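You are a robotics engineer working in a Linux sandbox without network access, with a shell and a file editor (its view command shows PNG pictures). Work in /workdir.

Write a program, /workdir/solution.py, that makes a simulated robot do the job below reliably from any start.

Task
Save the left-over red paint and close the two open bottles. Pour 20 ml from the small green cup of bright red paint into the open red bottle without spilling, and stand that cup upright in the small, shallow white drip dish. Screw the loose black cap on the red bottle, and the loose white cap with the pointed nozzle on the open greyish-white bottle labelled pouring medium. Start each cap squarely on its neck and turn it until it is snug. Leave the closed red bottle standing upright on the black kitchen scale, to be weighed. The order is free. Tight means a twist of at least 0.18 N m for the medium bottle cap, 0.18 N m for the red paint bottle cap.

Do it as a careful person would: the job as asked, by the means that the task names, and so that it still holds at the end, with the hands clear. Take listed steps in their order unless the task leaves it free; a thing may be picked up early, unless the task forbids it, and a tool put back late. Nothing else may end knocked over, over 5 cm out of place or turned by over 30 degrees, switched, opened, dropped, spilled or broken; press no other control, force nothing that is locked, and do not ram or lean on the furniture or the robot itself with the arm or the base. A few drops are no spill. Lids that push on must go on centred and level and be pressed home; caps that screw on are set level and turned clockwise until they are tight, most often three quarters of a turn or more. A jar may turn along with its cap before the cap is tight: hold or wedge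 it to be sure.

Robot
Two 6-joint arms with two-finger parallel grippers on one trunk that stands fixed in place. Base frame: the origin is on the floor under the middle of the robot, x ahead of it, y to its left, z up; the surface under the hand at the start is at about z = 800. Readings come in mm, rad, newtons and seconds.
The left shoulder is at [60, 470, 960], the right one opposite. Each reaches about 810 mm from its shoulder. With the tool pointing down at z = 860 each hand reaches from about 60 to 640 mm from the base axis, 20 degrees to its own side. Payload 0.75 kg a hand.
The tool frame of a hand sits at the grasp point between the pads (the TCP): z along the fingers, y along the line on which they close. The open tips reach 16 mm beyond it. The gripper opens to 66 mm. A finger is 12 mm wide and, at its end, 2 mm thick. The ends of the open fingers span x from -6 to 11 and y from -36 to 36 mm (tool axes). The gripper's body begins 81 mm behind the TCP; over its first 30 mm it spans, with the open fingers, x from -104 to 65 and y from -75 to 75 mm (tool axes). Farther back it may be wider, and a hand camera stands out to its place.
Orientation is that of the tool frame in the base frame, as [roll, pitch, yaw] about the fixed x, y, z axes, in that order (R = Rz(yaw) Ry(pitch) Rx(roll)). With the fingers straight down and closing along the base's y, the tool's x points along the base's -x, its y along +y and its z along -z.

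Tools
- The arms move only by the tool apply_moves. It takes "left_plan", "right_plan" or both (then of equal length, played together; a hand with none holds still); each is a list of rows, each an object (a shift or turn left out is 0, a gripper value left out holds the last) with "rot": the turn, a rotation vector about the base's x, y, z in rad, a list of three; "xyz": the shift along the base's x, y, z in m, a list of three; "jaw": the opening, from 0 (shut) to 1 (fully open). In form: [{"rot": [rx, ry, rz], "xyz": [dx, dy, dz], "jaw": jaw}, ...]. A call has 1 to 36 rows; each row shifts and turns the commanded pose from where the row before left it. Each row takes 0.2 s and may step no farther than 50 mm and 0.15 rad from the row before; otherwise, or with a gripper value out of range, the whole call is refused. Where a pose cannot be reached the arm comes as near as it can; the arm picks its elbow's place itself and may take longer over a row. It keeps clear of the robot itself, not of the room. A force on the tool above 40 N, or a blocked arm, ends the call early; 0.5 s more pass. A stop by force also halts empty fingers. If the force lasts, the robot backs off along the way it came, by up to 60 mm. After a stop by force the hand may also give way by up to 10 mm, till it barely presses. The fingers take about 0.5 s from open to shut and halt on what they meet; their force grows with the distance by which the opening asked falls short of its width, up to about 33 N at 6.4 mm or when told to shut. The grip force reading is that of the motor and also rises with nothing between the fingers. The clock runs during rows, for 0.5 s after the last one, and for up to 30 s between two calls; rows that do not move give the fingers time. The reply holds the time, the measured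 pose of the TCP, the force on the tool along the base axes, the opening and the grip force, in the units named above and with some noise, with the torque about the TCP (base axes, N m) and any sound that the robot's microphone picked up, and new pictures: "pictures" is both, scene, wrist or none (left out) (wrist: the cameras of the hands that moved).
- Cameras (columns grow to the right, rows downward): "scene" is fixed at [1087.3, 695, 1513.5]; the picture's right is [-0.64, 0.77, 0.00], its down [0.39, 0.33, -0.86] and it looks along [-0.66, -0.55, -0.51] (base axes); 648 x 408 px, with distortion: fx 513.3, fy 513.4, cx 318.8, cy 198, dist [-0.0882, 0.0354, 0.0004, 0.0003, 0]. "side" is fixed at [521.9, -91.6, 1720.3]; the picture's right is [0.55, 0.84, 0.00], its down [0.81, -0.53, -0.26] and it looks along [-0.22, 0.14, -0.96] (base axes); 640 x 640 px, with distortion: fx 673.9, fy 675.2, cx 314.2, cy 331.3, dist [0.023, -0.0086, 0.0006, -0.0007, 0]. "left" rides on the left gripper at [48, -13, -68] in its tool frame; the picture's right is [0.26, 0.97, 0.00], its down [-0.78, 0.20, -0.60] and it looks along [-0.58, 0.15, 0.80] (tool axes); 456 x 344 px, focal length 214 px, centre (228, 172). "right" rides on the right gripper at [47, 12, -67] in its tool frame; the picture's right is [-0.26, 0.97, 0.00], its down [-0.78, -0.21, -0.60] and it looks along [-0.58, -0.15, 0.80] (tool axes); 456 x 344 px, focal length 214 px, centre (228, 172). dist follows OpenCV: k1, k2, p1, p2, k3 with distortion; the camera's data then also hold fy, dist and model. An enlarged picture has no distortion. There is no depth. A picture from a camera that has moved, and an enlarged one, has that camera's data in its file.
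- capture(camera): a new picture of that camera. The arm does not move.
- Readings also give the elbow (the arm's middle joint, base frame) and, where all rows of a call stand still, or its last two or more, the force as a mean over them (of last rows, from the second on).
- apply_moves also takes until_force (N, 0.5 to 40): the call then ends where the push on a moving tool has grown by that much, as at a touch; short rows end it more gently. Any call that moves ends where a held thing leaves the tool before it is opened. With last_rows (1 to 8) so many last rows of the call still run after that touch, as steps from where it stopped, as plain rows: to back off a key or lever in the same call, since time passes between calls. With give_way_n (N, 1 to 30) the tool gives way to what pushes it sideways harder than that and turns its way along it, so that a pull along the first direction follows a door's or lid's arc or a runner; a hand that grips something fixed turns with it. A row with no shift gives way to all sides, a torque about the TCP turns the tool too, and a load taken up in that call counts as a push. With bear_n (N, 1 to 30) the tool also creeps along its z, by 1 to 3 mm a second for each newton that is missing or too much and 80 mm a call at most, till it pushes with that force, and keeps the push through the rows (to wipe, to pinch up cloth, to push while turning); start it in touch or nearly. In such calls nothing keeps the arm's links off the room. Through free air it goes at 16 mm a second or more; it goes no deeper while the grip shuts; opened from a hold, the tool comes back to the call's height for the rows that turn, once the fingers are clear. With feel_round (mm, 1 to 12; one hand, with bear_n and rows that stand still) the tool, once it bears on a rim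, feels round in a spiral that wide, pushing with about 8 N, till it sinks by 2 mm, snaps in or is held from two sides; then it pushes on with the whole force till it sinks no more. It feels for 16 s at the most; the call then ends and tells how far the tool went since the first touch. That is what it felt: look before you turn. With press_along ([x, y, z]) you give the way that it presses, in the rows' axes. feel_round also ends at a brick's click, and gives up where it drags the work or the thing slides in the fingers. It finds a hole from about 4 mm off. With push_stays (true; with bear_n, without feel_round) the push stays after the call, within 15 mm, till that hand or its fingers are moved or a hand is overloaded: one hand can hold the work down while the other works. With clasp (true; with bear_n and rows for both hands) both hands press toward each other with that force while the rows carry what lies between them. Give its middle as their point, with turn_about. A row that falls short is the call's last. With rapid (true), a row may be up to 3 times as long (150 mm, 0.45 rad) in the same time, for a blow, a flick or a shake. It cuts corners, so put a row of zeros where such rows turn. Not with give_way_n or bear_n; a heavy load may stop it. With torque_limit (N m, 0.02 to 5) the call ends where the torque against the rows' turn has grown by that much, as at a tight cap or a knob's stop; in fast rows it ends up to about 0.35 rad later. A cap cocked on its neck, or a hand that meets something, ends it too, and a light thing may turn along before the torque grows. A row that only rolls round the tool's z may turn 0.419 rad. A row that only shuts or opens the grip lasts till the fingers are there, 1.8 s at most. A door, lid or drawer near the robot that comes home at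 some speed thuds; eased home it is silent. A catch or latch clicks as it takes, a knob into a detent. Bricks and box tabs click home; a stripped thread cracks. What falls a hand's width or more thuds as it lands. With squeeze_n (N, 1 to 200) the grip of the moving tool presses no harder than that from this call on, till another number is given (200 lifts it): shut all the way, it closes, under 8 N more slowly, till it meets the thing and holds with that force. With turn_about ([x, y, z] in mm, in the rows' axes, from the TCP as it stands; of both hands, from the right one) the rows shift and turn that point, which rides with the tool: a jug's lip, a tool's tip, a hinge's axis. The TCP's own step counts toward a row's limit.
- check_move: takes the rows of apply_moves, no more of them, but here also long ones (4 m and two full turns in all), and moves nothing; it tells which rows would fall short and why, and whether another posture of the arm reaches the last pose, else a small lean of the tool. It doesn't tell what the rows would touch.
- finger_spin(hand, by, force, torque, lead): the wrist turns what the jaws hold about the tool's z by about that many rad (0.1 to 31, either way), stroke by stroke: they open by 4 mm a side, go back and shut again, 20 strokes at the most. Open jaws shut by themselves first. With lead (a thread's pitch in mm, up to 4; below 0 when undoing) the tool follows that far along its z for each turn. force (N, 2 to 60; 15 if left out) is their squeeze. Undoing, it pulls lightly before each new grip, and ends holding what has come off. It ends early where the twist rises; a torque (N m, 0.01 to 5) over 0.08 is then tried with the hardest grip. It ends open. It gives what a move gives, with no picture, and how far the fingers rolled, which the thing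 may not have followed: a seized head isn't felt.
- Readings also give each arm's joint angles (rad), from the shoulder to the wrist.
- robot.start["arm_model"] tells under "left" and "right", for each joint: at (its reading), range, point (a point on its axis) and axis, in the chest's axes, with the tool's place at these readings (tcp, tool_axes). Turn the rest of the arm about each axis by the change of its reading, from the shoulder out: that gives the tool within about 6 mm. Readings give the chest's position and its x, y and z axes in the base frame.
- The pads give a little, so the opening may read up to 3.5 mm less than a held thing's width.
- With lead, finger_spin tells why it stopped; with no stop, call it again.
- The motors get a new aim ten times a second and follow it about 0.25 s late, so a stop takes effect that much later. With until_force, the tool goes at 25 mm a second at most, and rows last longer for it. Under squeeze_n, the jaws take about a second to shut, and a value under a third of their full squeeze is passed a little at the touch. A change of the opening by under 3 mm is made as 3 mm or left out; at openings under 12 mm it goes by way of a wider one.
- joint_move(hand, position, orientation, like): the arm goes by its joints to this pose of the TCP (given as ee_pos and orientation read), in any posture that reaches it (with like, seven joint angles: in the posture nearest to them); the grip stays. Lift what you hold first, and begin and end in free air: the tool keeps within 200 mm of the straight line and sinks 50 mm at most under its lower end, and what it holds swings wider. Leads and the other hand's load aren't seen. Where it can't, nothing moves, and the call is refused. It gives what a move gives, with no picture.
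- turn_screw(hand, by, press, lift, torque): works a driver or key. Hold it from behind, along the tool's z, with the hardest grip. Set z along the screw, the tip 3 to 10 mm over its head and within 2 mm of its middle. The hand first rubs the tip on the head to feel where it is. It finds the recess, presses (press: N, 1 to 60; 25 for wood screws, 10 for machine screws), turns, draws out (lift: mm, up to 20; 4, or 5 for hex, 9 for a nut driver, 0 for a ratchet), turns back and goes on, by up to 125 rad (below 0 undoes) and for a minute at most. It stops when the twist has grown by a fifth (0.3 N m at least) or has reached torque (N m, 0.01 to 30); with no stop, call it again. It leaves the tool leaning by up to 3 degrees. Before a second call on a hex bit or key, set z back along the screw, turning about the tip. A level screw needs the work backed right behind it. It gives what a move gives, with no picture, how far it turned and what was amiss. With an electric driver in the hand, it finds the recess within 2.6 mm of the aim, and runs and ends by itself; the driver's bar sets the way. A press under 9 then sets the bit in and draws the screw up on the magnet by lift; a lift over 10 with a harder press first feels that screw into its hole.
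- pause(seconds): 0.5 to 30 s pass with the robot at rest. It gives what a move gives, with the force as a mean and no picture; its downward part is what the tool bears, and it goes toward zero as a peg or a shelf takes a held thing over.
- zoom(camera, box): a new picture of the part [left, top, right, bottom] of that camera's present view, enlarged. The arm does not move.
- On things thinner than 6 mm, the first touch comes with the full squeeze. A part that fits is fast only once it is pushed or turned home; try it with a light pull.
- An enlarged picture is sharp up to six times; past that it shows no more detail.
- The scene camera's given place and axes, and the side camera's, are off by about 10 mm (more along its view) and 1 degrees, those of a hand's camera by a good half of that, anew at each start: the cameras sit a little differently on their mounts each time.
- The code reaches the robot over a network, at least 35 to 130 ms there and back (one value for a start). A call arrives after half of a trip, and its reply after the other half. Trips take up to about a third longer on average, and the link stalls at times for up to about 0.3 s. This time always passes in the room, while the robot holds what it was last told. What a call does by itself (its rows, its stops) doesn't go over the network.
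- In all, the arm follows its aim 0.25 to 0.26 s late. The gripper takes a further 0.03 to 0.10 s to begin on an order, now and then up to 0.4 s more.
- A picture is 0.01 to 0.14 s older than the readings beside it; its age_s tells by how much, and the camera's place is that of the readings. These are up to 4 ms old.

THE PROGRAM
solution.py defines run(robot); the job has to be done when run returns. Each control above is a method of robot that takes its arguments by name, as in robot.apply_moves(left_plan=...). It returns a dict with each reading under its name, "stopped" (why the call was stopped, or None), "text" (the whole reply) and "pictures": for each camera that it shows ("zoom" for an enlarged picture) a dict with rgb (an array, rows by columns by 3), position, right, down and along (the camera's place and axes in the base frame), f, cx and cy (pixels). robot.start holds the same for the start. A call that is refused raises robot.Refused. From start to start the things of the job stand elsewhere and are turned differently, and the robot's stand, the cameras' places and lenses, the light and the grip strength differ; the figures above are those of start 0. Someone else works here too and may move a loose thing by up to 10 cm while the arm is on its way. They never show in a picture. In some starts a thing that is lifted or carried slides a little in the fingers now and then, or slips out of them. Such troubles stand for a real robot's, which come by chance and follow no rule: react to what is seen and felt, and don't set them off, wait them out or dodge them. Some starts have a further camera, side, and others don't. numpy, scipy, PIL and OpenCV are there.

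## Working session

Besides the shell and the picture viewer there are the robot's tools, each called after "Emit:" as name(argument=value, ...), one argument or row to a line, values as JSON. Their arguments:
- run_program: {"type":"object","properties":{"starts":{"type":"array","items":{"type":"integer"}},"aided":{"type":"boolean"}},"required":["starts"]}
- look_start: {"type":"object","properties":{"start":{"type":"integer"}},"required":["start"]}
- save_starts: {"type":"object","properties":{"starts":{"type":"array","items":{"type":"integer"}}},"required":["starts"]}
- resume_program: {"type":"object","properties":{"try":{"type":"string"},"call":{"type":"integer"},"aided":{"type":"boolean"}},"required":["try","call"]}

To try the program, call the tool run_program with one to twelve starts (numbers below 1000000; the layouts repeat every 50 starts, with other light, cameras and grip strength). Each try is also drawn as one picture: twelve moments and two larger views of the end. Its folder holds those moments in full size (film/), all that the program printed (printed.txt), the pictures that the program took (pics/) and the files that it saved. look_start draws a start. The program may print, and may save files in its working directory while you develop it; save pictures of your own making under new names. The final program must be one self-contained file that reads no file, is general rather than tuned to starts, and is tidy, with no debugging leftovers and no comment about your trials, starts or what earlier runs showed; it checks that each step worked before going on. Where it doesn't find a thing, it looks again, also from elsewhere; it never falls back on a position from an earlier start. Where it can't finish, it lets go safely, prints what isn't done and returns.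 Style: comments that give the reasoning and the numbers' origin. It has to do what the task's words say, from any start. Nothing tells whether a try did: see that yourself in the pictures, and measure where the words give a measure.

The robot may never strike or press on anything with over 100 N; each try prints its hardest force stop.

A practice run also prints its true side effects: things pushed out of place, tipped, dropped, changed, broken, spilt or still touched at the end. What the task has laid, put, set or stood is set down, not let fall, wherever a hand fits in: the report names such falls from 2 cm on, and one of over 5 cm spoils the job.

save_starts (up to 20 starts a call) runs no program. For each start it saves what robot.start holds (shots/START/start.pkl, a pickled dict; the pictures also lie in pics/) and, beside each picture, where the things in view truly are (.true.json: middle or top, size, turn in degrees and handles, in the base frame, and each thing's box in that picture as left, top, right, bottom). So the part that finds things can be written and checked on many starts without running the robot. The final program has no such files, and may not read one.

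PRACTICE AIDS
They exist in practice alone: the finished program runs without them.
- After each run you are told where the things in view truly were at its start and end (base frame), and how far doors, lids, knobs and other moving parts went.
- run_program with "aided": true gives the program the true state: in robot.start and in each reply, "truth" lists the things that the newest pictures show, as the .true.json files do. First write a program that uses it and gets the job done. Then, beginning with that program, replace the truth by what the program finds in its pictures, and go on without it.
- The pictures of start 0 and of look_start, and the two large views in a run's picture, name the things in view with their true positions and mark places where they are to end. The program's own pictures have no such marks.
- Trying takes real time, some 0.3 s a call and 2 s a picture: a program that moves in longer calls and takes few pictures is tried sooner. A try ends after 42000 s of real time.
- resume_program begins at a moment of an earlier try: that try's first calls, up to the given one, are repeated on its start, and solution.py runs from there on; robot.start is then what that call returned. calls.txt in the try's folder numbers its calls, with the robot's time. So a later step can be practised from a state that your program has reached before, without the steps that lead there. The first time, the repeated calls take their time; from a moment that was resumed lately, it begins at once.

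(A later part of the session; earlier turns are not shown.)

```bash
cd /workdir; cat dev/src/30_arm.py
```

```text
# ---------------------------------------------------------------- the arms

def tool_axes(azimuth, tilt=0.0, roll=0.0):
    """Fingers down, then tilted toward the azimuth; at roll 0 the camera trails behind and below."""
    return rot_z(azimuth) @ rot_y(np.pi - tilt) @ rot_z(roll)


class Kinematics:
    """Waist, shoulder, elbow, forearm roll, wrist pitch and wrist roll, with the lengths and
    ranges that the robot reports (its third joint is a dummy)."""

    def __init__(self, start, name):
        model = start["arm_model"][name]
        points = np.array(model["point"]) + start["chest position"]
        self.side = 1 if name == "left" else -1
        self.shoulder = points[1]
        upper = points[3] - points[1]
        self.upper, self.fore = norm(upper), norm(points[5] - points[3])
        self.hand = norm(np.add(model["tcp"], start["chest position"]) - points[5])
        outward = heading(-self.side * model["at"][0])
        self.crook = np.arctan2(upper @ outward, upper[2]) - model["at"][1]  # the upper arm is L-shaped
        self.low, self.high = np.delete(model["range"], 2, axis=0).T

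    def links(self, q):
        """The elbow, the wrist and the tool's pose."""
        waist = rot_z(-self.side * q[0])
        elbow = self.shoulder + waist @ rot_y(q[1] + self.crook)[:, 2] * self.upper
        fore = waist @ rot_y(q[1] + q[2])
        wrist = elbow + fore[:, 2] * self.fore
        R = fore @ rot_z(-self.side * q[3]) @ rot_y(q[4]) @ rot_z(-self.side * q[5])
        return elbow, wrist, Pose(wrist + R[:, 2] * self.hand, R)

    def forward(self, q):
        return self.links(q)[2]

    def jacobian(self, q):
        here = self.forward(q)
        return jacobian(lambda x: self.forward(x).minus(here), q)[1]

    def inverse(self, pose, like=None, slack=0.0):
        """Joint angles for the pose, elbow up and nearest to like, or None. The wrist keeps slack
        (mm) of its reach in hand, and the joints 0.1 rad of their ranges for their offsets."""
        w = pose.p - pose.axis * self.hand - self.shoulder
        if not 150 < norm(w) < self.upper + self.fore - 1 - slack:
            return None
        bend = np.arccos((w @ w - self.upper ** 2 - self.fore ** 2) / (2 * self.upper * self.fore))
        lean = np.arctan2(norm(w[:2]), w[2]) - np.arctan2(self.fore * np.sin(bend),
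                                                          self.upper + self.fore * np.cos(bend))
        M = (rot_z(bearing(w)) @ rot_y(lean + bend)).T @ pose.R
        like = np.zeros(6) if like is None else like
        options = [np.array([-self.side * bearing(w), lean - self.crook, bend + self.crook,
                             -self.side * np.arctan2(k * M[1, 2], k * M[0, 2]),
                             k * np.arccos(np.clip(M[2, 2], -1, 1)),
                             -self.side * np.arctan2(k * M[2, 1], -k * M[2, 0])]) for k in (1, -1)]
        q = min(options, key=lambda q: abs(q[3] - like[3]))
        if abs(q[4]) < 0.3:
            q = self.calmed(pose, q, like[3], 0.04 if slack else 0.1)
        return q if q is not None and (q > self.low + 0.1).all() and (q < self.high - 0.1).all() else None

    def trace(self, poses, like=None, slack=0.0):
        """Joint angles for poses in a row, or None if one is out of reach or a joint would jump."""
        path = []
        for pose in poses:
            q = self.inverse(pose, like, slack)
            if q is None or like is not None and abs(q - like).max() > 1:
                return None
            path.append(q)
            like = q
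        return path

    def calmed(self, pose, q, roll, lean):
        """With the wrist nearly straight, the least lean to the side would spin the forearm. This
        keeps its roll, at the price of a lean of the tool (rad, at most)."""
        change = q[3] - roll
        q = np.r_[q[:3], roll, q[4] * np.cos(change), wrap(q[5] + change)]
        weight, keep = 1 / np.repeat([0.05, 0.01], 3), np.diag([0, 0, 0, 1 / 0.05 ** 2, 0, 0])
        for _ in range(3):
            J = self.jacobian(q) * weight[:, None]
            q = q + np.linalg.solve(J.T @ J + keep, J.T @ (pose.minus(self.forward(q)) * weight) - keep @ (q - roll))
        miss = pose.minus(self.forward(q))
        return q if norm(miss[:3]) < 0.3 and norm(miss[3:]) < lean else None


class Posture:
    """The room that an arm takes up at given joint angles and opening."""

    # The hand behind its fingers, as boxes (low and high corner, tool frame) measured on pictures of
    # it: the fingers' rail, the camera, the motor with the block on its stalk, and the wrist.
    BOXES = np.array([[(-21, -76, -99), (21, 76, -73)], [(15, -28, -96), (66, 28, -69)],
                      [(-116, -26, -139), (20, 26, -96)], [(-30, -30, -230), (30, 30, -133)]], float)
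    SKIN = np.concatenate([np.stack(np.meshgrid(*[np.linspace(a, b, int((b - a) / 25) + 2) for a, b in zip(*box)]),
                                    -1).reshape(-1, 3) for box in BOXES])

    def __init__(self, kinematics, q, gap):
        self.shoulder, self.gap = kinematics.shoulder, gap
        self.elbow, self.wrist, self.tool = kinematics.links(q)

    def distances(self, points):
        """How far points are from the fingers, and how far from the rest of the arm."""
        def box(outside):
            return norm(np.maximum(outside, 0)) + np.minimum(outside.max(-1), 0)

        def rod(a, b, radius):
            along = np.clip((points - a) @ (b - a) / ((b - a) @ (b - a)), 0, 1)
            return norm(points - a - along[..., None] * (b - a)) - radius
        local = (points - self.tool.p) @ self.tool.R
        x, y, z = np.moveaxis(local, -1, 0)
        back = np.clip(16 - z, 0, 68)  # the fingers grow wider and thicker from their tips backward
        fingers = box(np.stack([np.maximum(-3 - 0.36 * back - x, x - 8.5 - 0.28 * back),
                                np.maximum(self.gap / 2 - abs(y), abs(y) - self.gap / 2 - 2.5 - 0.4 * back),
                                abs(z + 29) - 45], -1))
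        rest = [box(np.maximum(low - local, local - high)) for low, high in self.BOXES]
        return fingers, np.min(rest + [rod(self.wrist, self.elbow, 40), rod(self.elbow, self.shoulder, 60)], 0)

    def hides(self, points, eye):
        """Whether the arm is in the way from points to an eye, which may be the hand's own."""
        far = norm(eye - points) - 30
        steps = np.r_[0:60:2.5, 60:200:10, 200:far.max(initial=0):25][:, None]
        fingers, rest = self.distances(points + steps[..., None] * unit(eye - points))
        return ((np.minimum(fingers, rest) < np.maximum(1, steps / 80 - 1)) & (steps < far)).any(0)

    def points(self):
        """Points on the hand and the forearm, for the other arm to keep away from."""
        fingers = [(x, side * (self.gap / 2 + 3 + 0.4 * back), 16 - back) for side in (-1, 1)
                   for back in range(0, 80, 15) for x in (-3 - 0.36 * back, 8.5 + 0.28 * back)]
        forearm = np.linspace(self.wrist, self.elbow, 10)[:, None] + 35 * np.r_[np.eye(3), -np.eye(3)]
        return np.r_[self.tool.at(self.SKIN), self.tool.at(fingers), forearm.reshape(-1, 3)]


class Calibration:
    """Where a hand and its camera truly are, given the motors' readings. The unknowns are an offset
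    for each joint, a sag with the lever of the weight for four of them, and the camera's seat."""

    # Spreads of the unknowns: the wrist's joints carry most of the stated 2 to 6 degrees, the
    # camera's seat is off by some 7 mm and half a degree.
    SPREAD = np.r_[0.015, 0.015, 0.02, 0.05, 0.04, 0.05, [0.01] * 4, [7.0] * 3, [0.007] * 3]
    # What such a model leaves unexplained in one picture's pose (mm, rad).
    SLACK = np.repeat([0.5, 0.002], 3)

    def __init__(self, kinematics, mount):
        self.kin, self.mount = kinematics, mount
        self.x = np.zeros(16)
        self.sightings = []  # (joint readings, located camera pose, weight matrix)
        self.local = np.zeros(6)  # what the model leaves over at the newest sighting, as joint angles

    def error(self, q, x=None):
        x = self.x if x is None else x
        upper, fore = np.sin(q[1] + self.kin.crook), np.sin(q[1] + q[2])
        ahead = (rot_y(q[1] + q[2]) @ rot_z(q[3]) @ rot_y(q[4]))[:, 2]
        pitch = fore * np.cos(q[3]) * np.cos(q[4]) + np.cos(q[1] + q[2]) * np.sin(q[4])
        levers = [upper + 0.6 * fore + 0.1 * ahead[0], fore + 0.2 * ahead[0],
                  -fore * np.sin(q[3]) * np.sin(q[4]), pitch]
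        return x[:6] + np.r_[0, x[6:10] * levers, 0] + self.local

    def seat(self, x=None):
        return self.mount.plus((self.x if x is None else x)[10:])

    def camera(self, q, x=None):
        return self.kin.forward(q + self.error(q, x)) * self.seat(x)

    def add(self, q, pose, normal):
        # Neighbouring patches overlap, so a fit is about three times less sure than it seems.
        spread = 9 * np.linalg.inv(normal + 1e-6 * np.eye(6)) + np.diag(self.SLACK ** 2)
        self.sightings.append((q, pose, np.linalg.cholesky(np.linalg.inv(spread)).T))

    def misfit(self, x, shifts=None):
        rows = [x / self.SPREAD]
        for k, (q, pose, weight) in enumerate(self.sightings):
            e = weight @ (self.camera(q, x).minus(pose) - (0 if shifts is None else shifts[k]))
            rows.append(e / (1 + e @ e / 25) ** 0.25)  # one bad fit must not bend the whole model
        return np.concatenate(rows)

    def refit(self):
        self.local = np.zeros(6)
        self.x = least_squares(self.misfit, self.x, x_scale=self.SPREAD, max_nfev=6).x

    def anchor(self, q, pose, normal):
        """Makes the model agree with one located picture, for the moves near by."""
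        self.local = np.zeros(6)
        true = q + self.error(q)
        J = jacobian(lambda a: (self.kin.forward(a) * self.seat()).minus(pose), true)
        self.local = -np.linalg.solve(J[1].T @ normal @ J[1] / 9 + np.eye(6) / 0.004 ** 2, J[1].T @ normal @ J[0] / 9)


class Arm:
    """Moves one hand to true poses, through the calibration and against the joints' friction."""

    # How far (rad) each joint's command ends up ahead of the joint, after a move down and after a move
    # up its range; measured by stepping the joints to and fro. See also lifting_lag.
    LAGS = np.array([[-3, 0, 0, -1, -5, -4], [2, -2, 0, 1, 4, 3]]) / 1000

    def __init__(self, link, name):
        start = link.robot.start
        self.link, self.name = link, name
        self.kin = Kinematics(start, name)
        self.cal = Calibration(self.kin, self.read_pose().inverse() * View(start["pictures"][name]).pose)
        self.command = self.read_joints()  # the joint angles of the commanded pose
        self.lags = self.LAGS.copy()
        self.load = None  # the thing in the fingers
        self.barred = []  # joint angles to which the robot would not go
        # In front of its shoulder, above everything and out of the fixed cameras' way.
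        self.parking = self.kin.inverse(Pose(self.kin.shoulder + [240, 0, 170], tool_axes(0)))

    def reading(self, what):
        return self.link.readings[f"{self.name}_{what}"]

    def read_pose(self):
        return Pose(self.reading("ee_pos"), Rotation.from_euler("xyz", self.reading("orientation")).as_matrix())

    def read_joints(self, pose=None):
        """The joint readings come in steps of 1.5 mrad; the tool's pose is finer and refines them."""
        q = np.delete(self.reading("joint angles"), 2)
        weight = 1 / np.repeat([0.1, 0.0004], 3)
        J = self.kin.jacobian(q) * weight[:, None]
        miss = (pose or self.read_pose()).minus(self.kin.forward(q)) * weight
        return q + np.linalg.solve(J.T @ J + np.eye(6) / 0.002 ** 2, J.T @ miss)

    @property
    def joints(self):
        q = self.read_joints()
        return q + self.cal.error(q)

    @property
    def pose(self):
        return self.kin.forward(self.joints)

    @property
    def gap(self):
        return self.reading("finger_gap")

    def roll(self, angle):
        """The change of joint angles that rolls the tool clockwise, as seen from behind it."""
        return np.r_[np.zeros(5), -self.kin.side * angle]

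    @property
    def rolled(self):
        """How far clockwise the wrist is from the middle of its range."""
        return self.joints @ self.roll(1)

    @property
    def posture(self):
        return Posture(self.kin, self.joints, self.gap)

    def send(self, rows, **options):
        for k in range(0, len(rows), 36):
            stopped = self.link.call("apply_moves", **{f"{self.name}_plan": rows[k:k + 36]}, **options)["stopped"]
            if stopped:
                self.command = self.read_joints()  # a stop leaves the command where the arm is
                raise Trouble(f"the {self.name} arm was {stopped}")
        # Friction leaves a joint 0.06 rad behind at most. More means that the robot has kept the arm
        # clear of itself, and has let the command stay there.
        if abs(self.command - self.read_joints()).max() > 0.09:
            self.barred.append(self.command)
            self.command = self.read_joints()
            raise Trouble(f"the {self.name} arm fell short of its aim")

    def reset(self, q):
        """Goes to joint angles by an absolute pose. Rows are only steps, so from here on the
        commanded pose is known."""
        pose = self.kin.forward(q)
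        self.link.call("joint_move", hand=self.name, position=list(pose.p), like=list(np.insert(q, 2, 0)),
                       orientation=list(Rotation.from_matrix(pose.R).as_euler("xyz")))
        self.command = q

    def bear(self, newtons, angle=0.0, **options):
        """Pushes down with a force while the tool rolls clockwise by an angle; returns why the robot
        ended that early, or None. The robot shifts its command for this, so that is only known
        roughly until the next reset or relax."""
        rows = 36 if angle else 12
        plan = [{"rot": list(self.read_pose().axis * angle / rows)}] * rows
        reply = self.link.call("apply_moves", **{f"{self.name}_plan": plan}, bear_n=newtons,
                               press_along=list(-UP), **options)
        q = self.read_joints()
        self.command = q + self.lags.mean(0) + self.lifting_lag(q) / 2
        return reply["stopped"]

    def relax(self):
        """Takes off whatever push a bearing has left, without moving the tool."""
        self.reset(self.command)

    def play(self, commands, rest=1):
        """Commands joint angles, one set a row, or several rows where the step is too long for one."""
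        rows = []
        for command in commands:
            for parts in count(1):
                poses = [self.kin.forward(q) for q in np.linspace(self.command, command, parts + 1)]
                steps = np.array([b.minus(a) for a, b in zip(poses, poses[1:])])
                if norm(steps[:, :3]).max() < 49 and norm(steps[:, 3:]).max() < 0.148 and (
                        abs(command - self.command).max() < parts):
                    break
            rows += [{"xyz": list(step[:3] / 1000), "rot": list(step[3:])} for step in steps]
            self.command = command
        self.send(rows + [{"xyz": [0, 0, 0]}] * rest)

    def lifting_lag(self, q):
        """Where the shoulder or the elbow lifts the arm, it trails in proportion to the weight's lever."""
        elbow, wrist, _ = self.kin.links(q)
        return np.array([0, -9.4e-5 * norm((wrist - self.kin.shoulder)[:2]), -5e-5 * norm((wrist - elbow)[:2]), 0, 0, 0])

    def follow(self, path, rest=1):
        """Goes through true joint angles. Each joint's command is put ahead by the lag that it last
        had in that direction. The lags are bounded, and with them the push on what is in the way."""
        anchor = q = self.read_joints()
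        way, lead, commands = np.full(6, -1), self.command - q, []
        for goal in path:
            goal = goal - self.cal.error(goal - self.cal.error(q))
            moving = abs(goal - anchor) > 0.0012
            way, anchor = np.where(moving, goal > anchor, way), np.where(moving, goal, anchor)
            lead = np.where(moving, self.lags[way, range(6)] + (way == 0) * self.lifting_lag(goal), lead)
            commands.append(goal + lead)
        self.play(commands, rest)
        q = self.read_joints()
        lags = np.clip(self.command - q - (way == 0) * self.lifting_lag(q), -0.025, 0.025)
        self.lags[way[way >= 0], way >= 0] = lags[way >= 0]

    @staticmethod
    def eased(steps):
        """Fractions of a way that start and end gently and at no time exceed 1 / steps a row."""
        ramp = np.arange(1, 4) / 4
        speeds = np.r_[ramp, np.ones(max(0, int(np.ceil(steps)) - 3)), ramp[::-1]] if steps > 1 else np.ones(1)
        return np.cumsum(speeds) / speeds.sum()

    def between(self, start, goal, t):
        """The pose at the share t of a straight way. The tool turns with the arm's plane, which
        spares the wrist; what is upright at both ends stays upright."""
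        def plane(p):
            return rot_z(bearing(p - self.kin.shoulder))
        first, p = plane(start.p).T @ start.R, start.p + t * (goal.p - start.p)
        return Pose(p, plane(p) @ turn(t * rotvec(plane(goal.p).T @ goal.R @ first.T)) @ first)

    def straight(self, start, goal, speed, like):
        """Joint angles along a straight line at speed (mm/s), or None if it leaves the arm's reach."""
        way = goal.minus(start)
        steps = self.eased(max(norm(way[:3]), 250 * norm(way[3:])) / (0.2 * speed))
        return self.kin.trace([self.between(start, goal, t) for t in steps], like)

    def line(self, goal, speed=120):
        path = self.straight(self.pose, goal, speed, self.joints)
        if path is None:
            raise Trouble(f"the {self.name} arm can't reach {goal.p.round()}")
        self.follow(path)

    def swing(self, goal, speed=200):
        """Goes to joint angles along a straight line in joint space."""
        q = self.joints
        poses = [self.kin.forward(q + t * (goal - q)) for t in np.linspace(0, 1, 9)]
        steps = np.array([b.minus(a) for a, b in zip(poses, poses[1:])])
        length = 8 * max(norm(steps[:, :3]).max(), 290 * norm(steps[:, 3:]).max())
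        self.follow([q + t * (goal - q) for t in self.eased(length / (0.2 * speed))])

    def settle(self, goal, within=0.7, point=(0, 0, 0), height=None, tries=6):
        """Takes out what friction has left, for a point given in the tool's frame: to within so many
        mm, or those of height up and down. The shoulder and elbow move in jerks of a millimetre or
        two, so the last bit is left to the light joints at the cost of a few tenths of a degree."""
        allowed, offset = np.array([within, within, height or within]), Pose(point)
        weight = np.r_[within / allowed / 0.3, [1 / 0.005] * 3]
        for _ in range(tries):
            q = self.joints
            here = self.kin.forward(q) * offset
            miss = (goal * offset).minus(here)
            if norm(miss[:3] / allowed) < 1 and norm(miss[3:]) < 0.017 * max(1, within):
                break
            J = jacobian(lambda x: (self.kin.forward(x) * offset).minus(here), q)[1] * weight[:, None]
            best = None
            for held, jerk in (([1, 2], 0), ([1], 3), ([], 8)):
                damping = np.full(6, 1 / 0.05)
                damping[held] = 1e6
                dq = np.linalg.solve(J.T @ J + np.diag(damping ** 2), J.T @ (miss * weight))
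                cost = norm(J @ dq - miss * weight) ** 2 + jerk
                if best is None or cost < best[0]:
                    best = cost, dq
            self.follow([q + best[1]], rest=2)

    def go(self, goal, speed=120, **tolerance):
        self.line(goal, speed)
        self.settle(goal, **tolerance)
        if norm(self.pose.p - goal.p) > 10:
            raise Trouble(f"something holds the {self.name} hand back")

    def jaws(self, gap, squeeze=200):
        """Opens to gap (mm) or, at 0, shuts with a force of squeeze (N)."""
        self.send([{"jaw": float(gap) / OPEN}] + [{"xyz": [0, 0, 0]}] * 3, squeeze_n=squeeze)
```

```bash
cd /workdir; cat dev/src/40_link.py dev/src/50_shape.py dev/src/55_things.py
```

```text
# ---------------------------------------------------------------- the robot and its cameras

def survey_joints(arm):
    """Postures high above everything, looking at the table from different sides so that each joint's
    offset shows. They are given for the left hand (place, tilt, roll) and mirrored for the right."""
    for (x, y, z), tilt, roll in [((330, 250, 1070), -0.35, 0.0), ((360, 90, 1070), 0.0, 1.3),
                                  ((540, 130, 1080), 0.6, -2.5), ((400, 30, 1100), 0.9, -2.7)]:
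        place = np.array([x, y * arm.kin.side, z])
        yield arm.kin.inverse(Pose(place, tool_axes(bearing(place - arm.kin.shoulder), tilt, roll * arm.kin.side)))


class Link:
    """The robot's controls, with the newest readings kept."""

    def __init__(self, robot):
        self.robot, self.readings = robot, dict(robot.start)

    def call(self, control, **arguments):
        reply = getattr(self.robot, control)(**arguments)
        self.readings.update(reply)
        return reply


class Eyes:
    """Pictures with true camera poses, all in one frame that agrees with the arms."""

    def __init__(self, link, arms):
        self.link, self.arms = link, arms
        pictures = link.robot.start["pictures"]
        self.lens = {name: View(picture) for name, picture in pictures.items()}
        self.fixed = {name: self.lens[name].pose for name in ("side", "scene") if name in pictures}
        # The brightest large areas in each camera's picture are the table's pale cloth and paper.
        self.white = {name: np.percentile(view.rgb.mean(2), 85) for name, view in self.lens.items()}
        self.table, self.ready = None, False

    def camera_pose(self, name):
        return self.fixed[name] if name in self.fixed else self.arms[name].cal.camera(self.arms[name].read_joints())

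    def take(self, name, box=None):
        if box is None:
            view = View(self.link.call("capture", camera=name)["pictures"][name])
        else:
            view = View(self.link.call("zoom", camera=name, box=[int(round(b)) for b in box])["pictures"]["zoom"])
        view.name, view.postures = name, [arm.posture for arm in self.arms.values()]
        view.white = self.white[name]
        if name in self.fixed:
            view.pose = self.fixed[name]
        else:
            arm = self.arms[name]
            view.joints = arm.read_joints(view.pose * arm.cal.mount.inverse())
            view.pose = arm.cal.camera(view.joints)
        return view

    def close_up(self, name, point, radius):
        """An enlarged picture of the ball of that radius about a point, or None if out of view."""
        lens = self.lens[name]
        lens.pose = self.camera_pose(name)
        depth = (point - lens.pose.p) @ lens.pose.axis
        middle = lens.pixels(point)
        if depth < 20 or not lens.inside(middle):
            return None
        # Past six times an enlargement shows nothing more.
        half = np.clip(lens.f * radius / depth / lens.size.min(), 1 / 12, 0.5) * lens.size
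        middle = np.clip(middle, half, lens.size - half)
        return self.take(name, np.r_[middle - half, middle + half])

    def quarters(self, name):
        w, h = self.lens[name].size / 2
        return [self.take(name, (x, y, x + w, y + h)) for x in (0, w) for y in (0, h)]

    def look(self, arm):
        """A hand's picture; where it shows enough of the table, it also improves the calibration."""
        view = self.take(arm.name)
        fit = self.table.locate(view, (2, 0.01))
        if fit:
            arm.cal.anchor(view.joints, view.pose, fit[0])
            view.pose = arm.cal.camera(view.joints)
        return view

    def overview(self):
        return [view for name in self.fixed for view in self.quarters(name)]

    def survey(self):
        """Maps the table from a fixed camera, then finds that camera's true pose and both arms'
        errors together, from hand pictures in different postures."""
        source = next(iter(self.fixed))
        for arm in self.arms.values():
            arm.reset(arm.parking)
        tiles = self.quarters(source)
        self.table = TableMap(tiles)
        views, leans = {name: [] for name in self.arms}, {name: [] for name in self.arms}
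        for name, arm in self.arms.items():
            for q in survey_joints(arm):
                arm.swing(q)
                view = self.take(name)
                fit = self.table.locate(view, (12, 0.05))
                if fit:
                    arm.cal.add(view.joints, view.pose, fit[0])
                    views[name].append(view)
                    leans[name].append(np.linalg.solve(fit[0] + 1e-6 * np.eye(6), fit[1]))
            arm.swing(arm.parking)
            if len(views[name]) < 2:
                raise Trouble(f"the {name} hand's camera doesn't recognise the table")
        left, right = self.arms["left"].cal, self.arms["right"].cal
        spread = np.repeat([12, 0.017], 3)  # as stated for the fixed cameras

        def misfit(x):
            return np.r_[left.misfit(x[:16], np.array(leans["left"]) @ x[32:]),
                         right.misfit(x[16:32], np.array(leans["right"]) @ x[32:]), x[32:] / spread]
        x = least_squares(misfit, np.zeros(38), x_scale=np.r_[left.SPREAD, right.SPREAD, spread], max_nfev=20).x
        left.x, right.x = x[:16], x[16:32]
        self.fixed[source] = self.fixed[source].plus(x[32:])
        for tile in tiles:
            tile.pose = self.fixed[source]
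        self.table = TableMap(tiles)
        for name, arm in self.arms.items():
            arm.cal.sightings = []
            for view in views[name]:
                view.pose = arm.cal.camera(view.joints)
                fit = self.table.locate(view, (2, 0.01))
                if fit:
                    arm.cal.add(view.joints, view.pose, fit[0])
                    self.table.add(view)
            arm.cal.refit()
        for name in list(self.fixed)[1:]:
            view = self.take(name)
            if self.table.locate(view, (12, 0.02)):
                self.fixed[name] = view.pose
                tiles += self.quarters(name)
            else:
                del self.fixed[name]
        self.ready = True
        return tiles + views["left"] + views["right"]


# ---------------------------------------------------------------- shapes and their outlines

class Shape:
    """A thing about an upright axis, with its origin in the middle of its foot. The profile lists
    (radius, height) from the foot up; a radius may be a list for equal steps round the axis.
    Creases are the indices of those corners that show as a line also when seen face on."""

    ANGLES = np.arange(72) * 2 * np.pi / 72

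    def __init__(self, profile, creases):
        self.profile, self.creases = profile, creases
        corners = [(np.interp(self.ANGLES, np.arange(np.size(r)) * 2 * np.pi / np.size(r), np.atleast_1d(r),
                              period=2 * np.pi), z) for r, z in profile]
        rings, self.crease = [corners[0]], [0 in creases]
        for k, ((r0, z0), (r1, z1)) in enumerate(zip(corners, corners[1:]), 1):
            parts = int(abs(z1 - z0) / 2.5) + 1
            rings += [(r0 + t * (r1 - r0), z0 + t * (z1 - z0)) for t in np.arange(1, parts + 1) / parts]
            self.crease += [False] * (parts - 1) + [k in creases]
        self.radii, self.heights = np.array([r for r, _ in rings]), np.array([z for _, z in rings], float)
        self.mesh = np.stack([self.radii * np.cos(self.ANGLES), self.radii * np.sin(self.ANGLES),
                              self.heights[:, None] + 0 * self.radii], -1)
        self.height, self.radius = self.heights.max(), self.radii.max()
        # Points on the wall and across the top, some 12 mm apart, for keeping clear of it.
        rings = self.mesh[:, ::max(1, int(140 / self.radius))]
        lid = rings[-1] * np.array([[k, k, 1] for k in (0.25, 0.5, 0.75)])[:, None]
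        self.skin = np.r_[rings[:-2:3], rings[-2:], lid].reshape(-1, 3)

    def topped(self, cap, level):
        """This shape with a cap on it, whose foot is at that level."""
        below = [(r, z) for r, z in self.profile if z < level]
        below.append((np.interp(level, self.heights, self.radii[:, 0]), level))
        return Shape(below + [(r, z + level) for r, z in cap.profile], [k + len(below) for k in cap.creases])

    def depth(self, points):
        """How far points lie inside the side wall (below 0: outside); far out above or below."""
        z = points[..., 2]
        ring = np.interp(z, self.heights, np.arange(len(self.heights)))
        column = np.round(np.arctan2(points[..., 1], points[..., 0]) / self.ANGLES[1]).astype(int) % 72
        low = np.minimum(ring.astype(int), len(self.heights) - 2)
        radius = self.radii[low, column] + (ring - low) * (self.radii[low + 1, column] - self.radii[low, column])
        return np.minimum(radius - norm(points[..., :2]), np.minimum(z, self.height - z))

    def outline(self, eye):
        """The pieces of line that an eye at that place sees: their middles and their vectors."""
        around, along = np.roll(self.mesh, -1, 1) - self.mesh, np.diff(self.mesh, axis=0)
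        facing = (np.cross(around[:-1] + around[1:], along) * (eye - self.mesh[:-1])).sum(-1) > 0
        below = np.r_[np.full((1, 72), eye[2] < 0), facing]
        above = np.r_[facing, np.full((1, 72), eye[2] > self.height)]
        level = (below != above) | (below | above) & np.array(self.crease)[:, None]
        upright = (facing != np.roll(facing, 1, 1)) & (along[..., 2] > 0)
        points = np.r_[(self.mesh + around / 2)[level], (self.mesh[:-1] + along / 2)[upright]]
        vectors = np.r_[around[level], along[upright]]
        seen = ~self.hides(points, eye)
        return points[seen], vectors[seen]

    def hides(self, points, eye):
        steps = np.linspace(0, 1, 40)[1:, None, None] ** 1.5 * 1.1 * max(self.height, 2 * self.radius)
        return (self.depth(points + steps * unit(eye - points)) > 0.5).any(0)


def edge_strengths(view, points, vectors, offsets, grain):
    """How strong an edge the picture has across each piece of line, at offsets (mm) from it: from
    0 to 1, and about a half for a step of 6 %. Also gives the directions of those offsets."""
    across = unit(np.cross(vectors, points - view.pose.p))
    scale = view.f / np.median((points - view.pose.p) @ view.pose.axis)  # pixels a mm
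    blur = max(0.6 * grain * scale, 0.7)
    tones = np.log(cv2.GaussianBlur(view.rgb.astype(np.float32), None, blur) + 20)
    pixels = view.pixels(points[:, None] + offsets[:, None] * across[:, None])
    slope = np.gradient(sample(tones, pixels), offsets, axis=1)
    step = 2.5 * blur / scale * norm(slope) / np.sqrt(3)
    # Only the crests count, or the broad flanks of a strong edge would outweigh a faint one.
    crest = step / np.maximum(maximum_filter1d(step, 7, axis=1), 1e-6)
    return step / (step + 0.06) * crest ** 2 * view.inside(pixels), across


def fit_outline(shape, pose, views, spread, hidden):
    """Shifts and turns a shape, by up to twice the spread along and about its own axes, till its
    outline lies on the pictures' edges. hidden(points, view) tells what other things cover.
    Returns the pose and the mean strength of the edges under the outline."""
    guess, spread = pose, np.array(spread, float)
    free = spread > 0
    lever = np.repeat([1, max(shape.radius, shape.height / 2)], 3)
    reach = 2 * spread
    for _ in range(8):
        grain = max((reach * lever).max() / 10, 0.2)
        offsets = np.arange(-30, 31) * grain / 2
        strengths, moves, weights = [], [], []
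        for view in views:
            points, vectors = shape.outline(pose.inverse().at(view.pose.p))
            placed = pose.at(points)
            keep = ~hidden(placed, view)
            if keep.sum() < 10:
                continue
            strength, across = edge_strengths(view, placed[keep], vectors[keep] @ pose.R.T, offsets, grain)
            across = across @ pose.R
            strengths.append(strength)
            moves.append(np.c_[across, np.cross(points[keep], across)][:, free])
            weights.append(norm(np.cross(vectors[keep] @ pose.R.T, unit(placed[keep] - view.pose.p))))
        if not strengths:
            return guess, 0.0
        strengths, moves, weights = map(np.concatenate, (strengths, moves, weights))
        weights /= weights.sum()
        rows = np.arange(len(moves))
        off = (guess.inverse() * pose).minus(Pose([0, 0, 0]))[free]

        def score(x):
            at = np.clip(x @ moves.T / (grain / 2) + 30, 0, 59.999)
            low = at.astype(int)
            fits = (strengths[rows, low] * (low + 1 - at) + strengths[rows, low + 1] * (at - low)) @ weights
            return fits - 0.003 * (((x + off) / spread[free]) ** 2).sum(-1), fits
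        best, random = np.zeros(free.sum()), np.random.default_rng(0)
        for width in (1, 0.3, 0.1, 0.03):
            tries = np.r_[[best], best + width * reach[free] * random.uniform(-1, 1, (250 * free.sum(), free.sum()))]
            best = tries[score(tries)[0].argmax()]
        x = np.zeros(6)
        x[free] = best
        pose = pose * Pose(x[:3], turn(x[3:]))
        if grain <= 0.2:
            break
        reach = reach / 2.5
    return pose, score(best)[1]


def bottle_shape(radius, shoulder, neck, collar, height):
    """A round shoulder leads from the body to the neck, whose wall is 1.5 mm thick."""
    arc = np.linspace(0, 1.25, 5)
    dome = zip(radius - (radius - neck) * (1 - np.cos(arc)) / (1 - np.cos(arc[-1])),
               shoulder + (collar - shoulder) * np.sin(arc) / np.sin(arc[-1]))
    return Shape([(radius - 2, 0), (radius, 3), *dome, (neck, height), (neck - 1.5, height)], [7, 8])


def cup_shape():
    """A paper cone with a pinched spout along x and a rolled rim 2 mm thick."""
    rim = np.array([33.8, 32.1, 29.9, 27.6, 25.5, 24.7, 25.5, 26.3, 26.7, 26.9, 27.0, 27.1,
                    27.1, 27.1, 27.2, 27.2, 27.1, 27.0, 26.9, 26.8, 26.7, 26.6, 26.5, 26.4,
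                    26.1, 25.4, 24.5, 23.3, 22.0, 20.4, 18.7, 18.7, 20.7, 23.0, 26.3, 30.6])
    wall = [(22.1 + 5 * z / 52 + (rim - 26.7) * (z / 52) ** 1.3, z) for z in (0, 13, 26, 39, 52)]
    return Shape(wall + [(rim + 2.1, 52.6), (rim + 2.1, 53.4), (rim, 53.6)], [6, 7])


def slab_shape(length, width, corner, height):
    """A plate with rounded corners on a recessed foot, its length along x."""
    arc = np.linspace(0, np.pi / 2, 30)
    x, y = length / 2 - corner * (1 - np.cos(arc)), width / 2 - corner * (1 - np.sin(arc))
    x, y = np.r_[np.full(30, x[0]), x, np.linspace(x[-1], 0, 30)], np.r_[np.linspace(0, y[0], 30), y, np.full(30, y[-1])]
    radii = np.interp(np.arccos(abs(np.cos(Shape.ANGLES))), np.arctan2(y, x), np.hypot(x, y))
    return Shape([(radii - 14, 0), (radii, height - 4), (radii, height)], [2])


class Thing:
    """Something on the table: its shape, the kinds of colour that it shows, how high above its foot
    the fingertips go to grip it and with what force (N), and its pose once that is known."""

    def __init__(self, name, shape, tones, grip=None, squeeze=None):
        self.name, self.shape, self.tones, self.grip, self.squeeze = name, shape, tones, grip, squeeze
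        self.rest, self.home = None, None  # its pose when standing, and where the robot first took it from
        # The arm that holds it, its pose in that tool's frame and the opening with which it was gripped.
        self.carrier, self.held, self.width = None, None, None
        self.joined = False  # a cap that is on its bottle

    @property
    def pose(self):
        return self.carrier.pose * self.held if self.carrier else self.rest

    @pose.setter
    def pose(self, pose):
        if self.carrier:
            self.held = self.carrier.pose.inverse() * pose
        else:
            self.rest = pose

    @property
    def round(self):
        return np.ptp(self.shape.radii, axis=1).max() < 0.1

    @property
    def upright(self):
        """To within twice what the pictures can tell."""
        return self.pose.axis[2] > np.cos(0.08)

    def put_on(self, cap, level):
        """Makes a cap part of this bottle, its foot at that level. A neck that served as a grip is
        covered then, and the cap serves instead."""
        if self.grip > level - 5:
            self.grip = level + cap.grip
        self.shape = self.shape.topped(cap.shape, level)
        cap.rest, cap.carrier, cap.joined = None, None, True

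    def hides(self, points, eye):
        local = self.pose.inverse()
        return self.shape.hides(local.at(points), local.at(eye))


DISH_FLOOR = 4.0  # how far the cup stands above the table in the dish


def job_things():
    """The most striking come first. All sizes were measured on calibrated close-ups, in mm. The
    medium's body leaves only 3 mm a side between the open fingers, so it is taken by the neck;
    the paper cup is taken as lightly as will carry it."""
    return [
        Thing("scale", slab_shape(220, 170, 22, 18), ["dark"]),
        Thing("red bottle", bottle_shape(26.4, 117, 14.85, 138, 149.4), ["red", "dark"], 100, 20),
        Thing("cup", cup_shape(), ["red", "green"], 17, 8),
        Thing("black cap", Shape([(17.9, 0), (17.9, 15.4), (17.4, 15.9)], [2]), ["dark", "red"], 4, 15),
        Thing("medium bottle", bottle_shape(30.0, 121, 15.6, 144, 160), ["pale"], 146.5, 25),
        Thing("white cap", Shape([(18.7, 0), (18.7, 14.8), (18.1, 15.4), (7.7, 15.4), (4.2, 28.4), (2.4, 47.6)],
                                 [2, 3, 5]), ["pale"], 4, 15),
        Thing("dish", Shape([(26.6, 0), (27.7, 11), (26.4, 11)], [1]), ["pale"]),
    ]
```

```bash
cd /workdir; cat dev/src/60_find.py dev/src/65_scale.py
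```

```text
# ---------------------------------------------------------------- finding things

def edge_field(view):
    """Edge strengths (0 to 1) as vectors at twice the edges' angles, so that clutter cancels out."""
    if not hasattr(view, "edges"):
        scale = view.f / max(view.pose.p[2] - TABLE_Z, 150)  # pixels a mm, roughly
        blur = max(0.7, 0.6 * scale)
        tones = np.log(cv2.GaussianBlur(view.rgb.astype(np.float32), None, blur) + 20)
        gy, gx = np.gradient(tones * (2.5 * blur / np.sqrt(3)), axis=(0, 1))
        xx, yy, xy = (gx * gx).sum(2), (gy * gy).sum(2), (gx * gy).sum(2)
        step = np.sqrt(xx + yy) + 1e-4
        field = np.stack([xx - yy, 2 * xy], -1) / (step * (step + 0.06))[..., None]
        view.edges = cv2.GaussianBlur(field.astype(np.float32), None, scale)
    return view.edges


def edge_scores(shape, pose, shifts, views, hidden=None):
    """For each shift of a shape, how well the pictures' edges run along its outline, and how much
    of the outline is in sight (1 for each picture that shows all of it)."""
    total, sight = np.zeros(len(shifts)), np.zeros(len(shifts))
    for view in views:
        if not view.inside(view.pixels(pose.at(shape.mesh[[0, -1], ::18]) + shifts[::37, None, None])).any():
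            continue
        points, vectors = shape.outline(pose.inverse().at(view.pose.p))
        points, vectors = (a[::len(a) // 60 + 1] for a in (pose.at(points), vectors @ pose.R.T))
        tangent = view.pixels(points + vectors) - view.pixels(points)
        weight, angle = norm(tangent) / norm(tangent).sum(), 2 * np.arctan2(tangent[:, 1], tangent[:, 0])
        if hidden:
            weight[hidden(points, view)] = 0
        pixels = view.pixels(points + shifts[:, None])
        inside = view.inside(pixels)
        along = -(sample(edge_field(view), pixels) * np.c_[np.cos(angle), np.sin(angle)]).sum(-1)
        total += along * inside @ weight
        sight += inside @ weight
    return total, sight


def tone_share(thing, pose, views, hidden):
    """The share of a thing's visible part that has one of its kinds of colour."""
    points = pose.at((thing.shape.mesh[::len(thing.shape.mesh) // 10 + 1, ::6] * [0.75, 0.75, 0.9]).reshape(-1, 3))
    hits = []
    for view in views:
        seen = points[~hidden(points, view)]
        if len(seen):
            rgb = sample(view.rgb, view.pixels(seen)) / view.white + 0.02
            r, g, b = rgb.T
            # The red paint has five times as much red as green or blue, the pink ones about twice.
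            kinds = {"red": r > 2.8 * np.maximum(g, b), "green": (g > 1.25 * r) & (g > b), "dark": rgb.max(1) < 0.45,
                     "pale": (rgb.mean(1) > 0.45) & (rgb.min(1) > 0.75 * rgb.max(1))}
            hits += list(np.any([kinds[tone] for tone in thing.tones], 0))
    return np.mean(hits) if hits else 0.0


# The part of the table that the hands can reach, as two corners.
REACH = (200, -500), (800, 500)


class World:
    """Where the things are, kept up to date from pictures."""

    # Likeness runs from about 0.25 to 0.7 for a thing that is there. The best match among all the
    # clutter stays under 0.22, and that at any one empty place under 0.17. Between the black fingers,
    # and before the robot's dark trunk, far less of an outline shows.
    FOUND, STILL_THERE, HELD = 0.24, 0.19, 0.09
    # The cup's white rim scores over 0.5 when its spout is placed rightly, and 0.41 at most otherwise.
    CUP = 0.45

    def __init__(self, eyes):
        self.eyes = eyes
        self.things = {thing.name: thing for thing in job_things()}
        self.scale, self.cup, self.dish = map(self.things.get, ("scale", "cup", "dish"))

    def others(self, *but):
        return [thing for thing in self.things.values() if thing not in but and thing.pose is not None]

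    def hider(self, thing):
        def hidden(points, view):
            eye, out = view.pose.p, ~view.inside(view.pixels(points))
            for body in view.postures + self.others(thing, self.scale):
                if not out.all():
                    out[~out] = body.hides(points[~out], eye)
            return out
        return hidden

    def on_surface(self, places, thing=None):
        """The places, put at the height of the table, the scale or, for the cup, the dish's floor."""
        scale, dish, places = self.scale, self.dish, np.array(places, float)
        places[..., 2] = TABLE_Z + scale.shape.height - 1
        above = scale.pose is not None and scale.shape.depth(scale.pose.inverse().at(places)) > 0
        places[..., 2] = TABLE_Z + scale.shape.height * above
        if thing is self.cup and dish.pose:
            places[..., 2] += DISH_FLOOR * (norm((places - dish.pose.p)[..., :2]) < 7)
        return places

    def stood(self, thing):
        """A thing's pose, set upright on what is under it."""
        return Pose(self.on_surface(thing.pose.p, thing), rot_z(bearing(thing.pose.R[:, 0])))

    def cup_off_dish(self):
        return norm((self.cup.pose.p - self.dish.pose.p)[:2]) if self.dish.pose and not self.cup.carrier else np.inf

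    def cup_in_dish(self):
        """The dish leaves the cup 4 mm of play; a cup that rests on its rim is farther off, or leans."""
        return self.cup_off_dish() < 7 and self.cup.upright

    def clutter(self):
        """The other cups, the canvas and the tools begin some 10 cm beyond the scale. They aren't told
        apart: all there counts as taken up to a cup's height, save round the things of the job."""
        if not self.scale.pose:
            return np.zeros((0, 3))
        x, y = np.meshgrid(self.scale.pose.p[0] + np.arange(220, 400, 25), np.arange(-500, 500, 25))
        points = np.stack([x, y, 0 * x + TABLE_Z + 55], -1).reshape(-1, 3)
        standing = [thing.rest.p for thing in self.others()]
        return points[norm((points[:, None] - standing)[..., :2]).min(1) > 80]

    def likeness(self, thing, pose, views):
        """How much the pictures look as if the thing had that pose, and how much of it is in sight."""
        hidden = self.hider(thing)
        (total,), (sight,) = edge_scores(thing.shape, pose, np.zeros((1, 3)), views, hidden)
        return total / (sight + 0.3) * min(1, tone_share(thing, pose, views, hidden) / 0.7), sight

    def search(self, thing, views, low, high):
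        """Looks for a standing thing between two corners; says whether it was found."""
        steps = np.arange(-48.0, 49, 4)
        shifts = np.stack(np.meshgrid(steps, steps, [0], indexing="ij"), -1).reshape(-1, 3)
        known, thing.pose = thing.pose, None
        # The scale's outline only matches within a few degrees; most likely it stands square.
        for yaws in [[0], np.radians(np.arange(-87, 90, 6))][:1 + (thing is self.scale)]:
            peaks = []
            for x, y, yaw in product(np.arange(low[0] + 50, high[0], 100), np.arange(low[1] + 50, high[1], 100), yaws):
                middle = np.array([x, y, TABLE_Z])
                places = self.on_surface(middle + shifts, thing)
                total, sight = edge_scores(thing.shape, Pose(middle, rot_z(yaw)), places - middle, views)
                score = (total / (sight + 1)).reshape(len(steps), -1)
                peaks += [(score.flat[k], Pose(places[k], rot_z(yaw)))
                          for k in np.flatnonzero(score == maximum_filter(score, 9))]
            poses = [pose for _, pose in sorted(peaks, key=lambda peak: -peak[0])[:12] if self.room_for(thing, pose)]
            poses = sorted(poses, key=lambda pose: -self.likeness(thing, pose, views)[0])[:2]
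            if thing.round and known:
                poses = [Pose(pose.p, known.R) for pose in poses]
            poses = [self.fit(thing, pose, views) for pose in poses]
            scores = [self.likeness(thing, pose, views)[0] for pose in poses]
            if max(scores, default=0) > self.FOUND:
                thing.pose = poses[np.argmax(scores)]
                return True
        thing.pose = known
        return False

    def room_for(self, thing, pose):
        """Two things can't stand in one place, save the cup in the dish and whatever is on the scale."""
        return all(norm((pose.p - other.pose.p)[:2]) > 0.6 * (thing.shape.radius + other.shape.radius)
                   for other in self.others(thing, self.scale)
                   if {thing, other} != {self.cup, self.dish} and thing is not self.scale)

    def fit(self, thing, guess, views):
        """The pose of a standing thing, refined by up to 6 mm."""
        def fitted(pose, spread):
            return fit_outline(thing.shape, pose, views, spread, self.hider(thing))[0]

        def likeness(pose):
            return self.likeness(thing, pose, views)[0]
        give = bool(thing.carrier)  # a hand that holds it on the table may still make it lean
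        spread = [3, 3, 0.7 * give, 0.01 * give, 0.01 * give, 0 if thing.round else 6 / thing.shape.radius]
        best = fitted(guess, spread)
        if thing is self.cup and likeness(best) < 1.15 * self.CUP:
            # Its spout may point elsewhere; or one edge of its foot is on the dish's rim, 7 mm higher.
            ways = np.radians(range(0, 360, 40))
            best = max((fitted(best * Pose([0, 0, 0], rot_z(way)), spread) for way in ways), key=likeness)
            leans = (guess * Pose(UP * 4 - 5 * heading(way), turn(0.2 * heading(way + np.pi / 2))) for way in ways)
            leaning = max((fitted(lean, [3, 3, 1.5, 0.05, 0.05, 0.1]) for lean in leans), key=likeness)
            best = leaning if likeness(leaning) > 1.15 * likeness(best) else best
        return best

    def find_all(self, views, look_closer):
        """Finds every thing that isn't where it was. look_closer() gives pictures from elsewhere."""
        def found():
            return (thing.pose and self.likeness(thing, thing.pose, views)[0] > self.FOUND
                    or self.search(thing, views, *REACH))
        for thing in self.things.values():
            if self.in_the_open(thing) and not found():
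                views = views + look_closer()
                if not found():
                    raise Trouble(f"the {thing.name} is not seen standing anywhere in reach")

    def in_the_open(self, thing):
        """Not in a hand, not screwed on a bottle, and not covered by the cup."""
        return not (thing.carrier or thing.joined or thing is self.dish and self.cup_off_dish() < 20)

    @staticmethod
    def differ(a, b):
        """Whether two poses are so far apart that a plan made for one doesn't hold for the other."""
        return norm(a.p - b.p) > 10 or norm(a.minus(b)[3:]) > 0.2

    def refresh(self, arm, needed=None):
        """Checks with a hand's camera and the fixed ones that nothing has been moved, and follows what
        has. Says whether anything had."""
        views = [self.eyes.look(arm)] + [self.eyes.take(name) for name in self.eyes.fixed]
        moved = False
        for thing in filter(self.in_the_open, self.things.values()):
            before = thing.pose
            likeness, sight = self.likeness(thing, before, views)
            if sight > 0.5 and likeness < self.FOUND:
                if self.search(thing, views, before.p - 150, before.p + 150):
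                    moved |= self.differ(thing.pose, before)
                elif thing is needed and likeness < self.STILL_THERE:
                    raise Trouble(f"the {thing.name} is no longer where it was")
        return moved

    def close_ups(self, thing, arms):
        middle, radius = thing.pose.at(UP * thing.shape.height / 2), np.hypot(thing.shape.height / 2, thing.shape.radius)
        cameras = [arm.name for arm in arms] + list(self.eyes.fixed)
        return [view for view in (self.eyes.close_up(name, middle, radius + 12) for name in cameras) if view]

    def measure(self, thing, *arms):
        """Refines a standing thing's pose from close-ups. Says whether that changed it much."""
        views, before = self.close_ups(thing, arms), thing.pose
        pose = self.fit(thing, self.stood(thing), views)
        if self.likeness(thing, pose, views)[0] < (self.CUP if thing is self.cup else self.STILL_THERE):
            raise Trouble(f"the {thing.name} is not seen standing where it should")
        thing.pose = pose
        return self.differ(pose, before)

    def measure_held(self, thing, *arms):
        """Refines how a thing lies in the fingers: nearly as gripped, or slid and turned between them."""
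        views, guess, hidden = self.close_ups(thing, arms), thing.pose, self.hider(thing)
        twist = 0 if thing.round else 1
        near = [1.2, 1.2, 1.2, 0.025, 0.025, 0.025 * twist]
        pose = fit_outline(thing.shape, guess, views, near, hidden)[0]
        far = fit_outline(thing.shape, guess, views, [4, 4, 6, 0.12, 0.12, 0.1 * twist], hidden)[0]
        far = fit_outline(thing.shape, far, views, near, hidden)[0]
        likeness = [self.likeness(thing, each, views)[0] for each in (pose, far)]
        if max(likeness) < self.HELD:
            raise Trouble(f"the {thing.name} is not seen between the fingers")
        thing.pose = far if likeness[1] > 1.15 * likeness[0] else pose


# ---------------------------------------------------------------- the scale's display

# Places on the scale, from the middle of its foot; the display (60 x 24 mm) is at the robot's end.
DISPLAY, PAN = np.array([-88.0, 0, 18]), np.array([18.0, 0, 18])

# The display's figures 0 to 9, each 11 x 14.4 mm, as ink (0 to 9) in 7 x 9 cells.
FIGURES = """
    0389840 0168500 0489840 0489850 0004870 1888882 0279840 4888885 0589850 0489840
    1873692 2879500 3963792 3973693 0018880 2952221 1884692 2444594 2961594 2973792
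    3940294 2329500 2410493 2310394 0076780 2940000 3930110 0000770 3940394 4930295
    4930196 0029500 0001782 0014781 0481780 3978860 5947740 0004920 1784781 4930296
    4930196 0029500 0017940 0039840 1830780 3863694 5974793 0018600 0587861 1985896
    4930196 0029500 0288300 0001495 6833883 0000197 5930295 0059200 4930296 0266396
    2950394 0029500 1882000 4620196 7888998 3510296 3930295 0088000 5920197 1310394
    0785881 2459743 5976663 3985794 0000780 3975793 1884792 0197000 3973694 1985881
    0168720 3766674 4777774 0378740 0000560 0378730 0268730 0174000 0378740 0378620"""


def read_display(view, scale):
    """The grams that a picture shows on the scale with that pose, or None. With the bottle on it they
    have three figures; asking for all three keeps a partly hidden number from being misread."""
    def standard(cells):
        return unit(cells - cells.mean(-1, keepdims=True) + 1e-6)
    # The display and its surroundings, 5 values a mm and upright as seen from the robot.
    right, down = np.meshgrid(np.arange(-34, 34, 0.2), np.arange(-18, 16, 0.2))
    pixels = view.pixels(scale.at(np.stack([-down, -right, 0 * right], -1) + DISPLAY))
    grey = sample(view.rgb.astype(np.float32).mean(2), pixels)
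    # Ink is what is darker than its surroundings and under 5 mm wide, which holds under a glare too.
    ink = cv2.morphologyEx(cv2.GaussianBlur(grey, None, 1.5), cv2.MORPH_BLACKHAT, np.ones((25, 25)))
    cells = cv2.blur(ink, (8, 8))
    figures = np.array([list(word) for word in FIGURES.split()], float).reshape(9, 10, 7).swapaxes(0, 1)
    figures = standard(figures.reshape(10, 63))
    shifts = np.array(list(product(np.arange(-4.8, 5, 0.4), repeat=2)))  # for the errors of the poses
    grid = np.stack(np.meshgrid((np.arange(7) + 0.5) * 11 / 7, (np.arange(9) + 0.5) * 1.6), -1).reshape(63, 2)
    corners = np.array([(7.4 + 11 * k, 6.8) for k in range(3)])  # the number and its "g" are centred together
    match = standard(sample(cells, 5 * (shifts[:, None, None] + corners[:, None] + grid))) @ figures.T
    best = match[match.max(2).sum(1).argmax()]
    second, first = np.sort(best)[:, -2:].T
    if first.min() < 0.82 or (first - second).min() < 0.02:  # the right figure scores over 0.9 in a sharp picture
        return None
    return int(best.argmax(1) @ [100, 10, 1])
```

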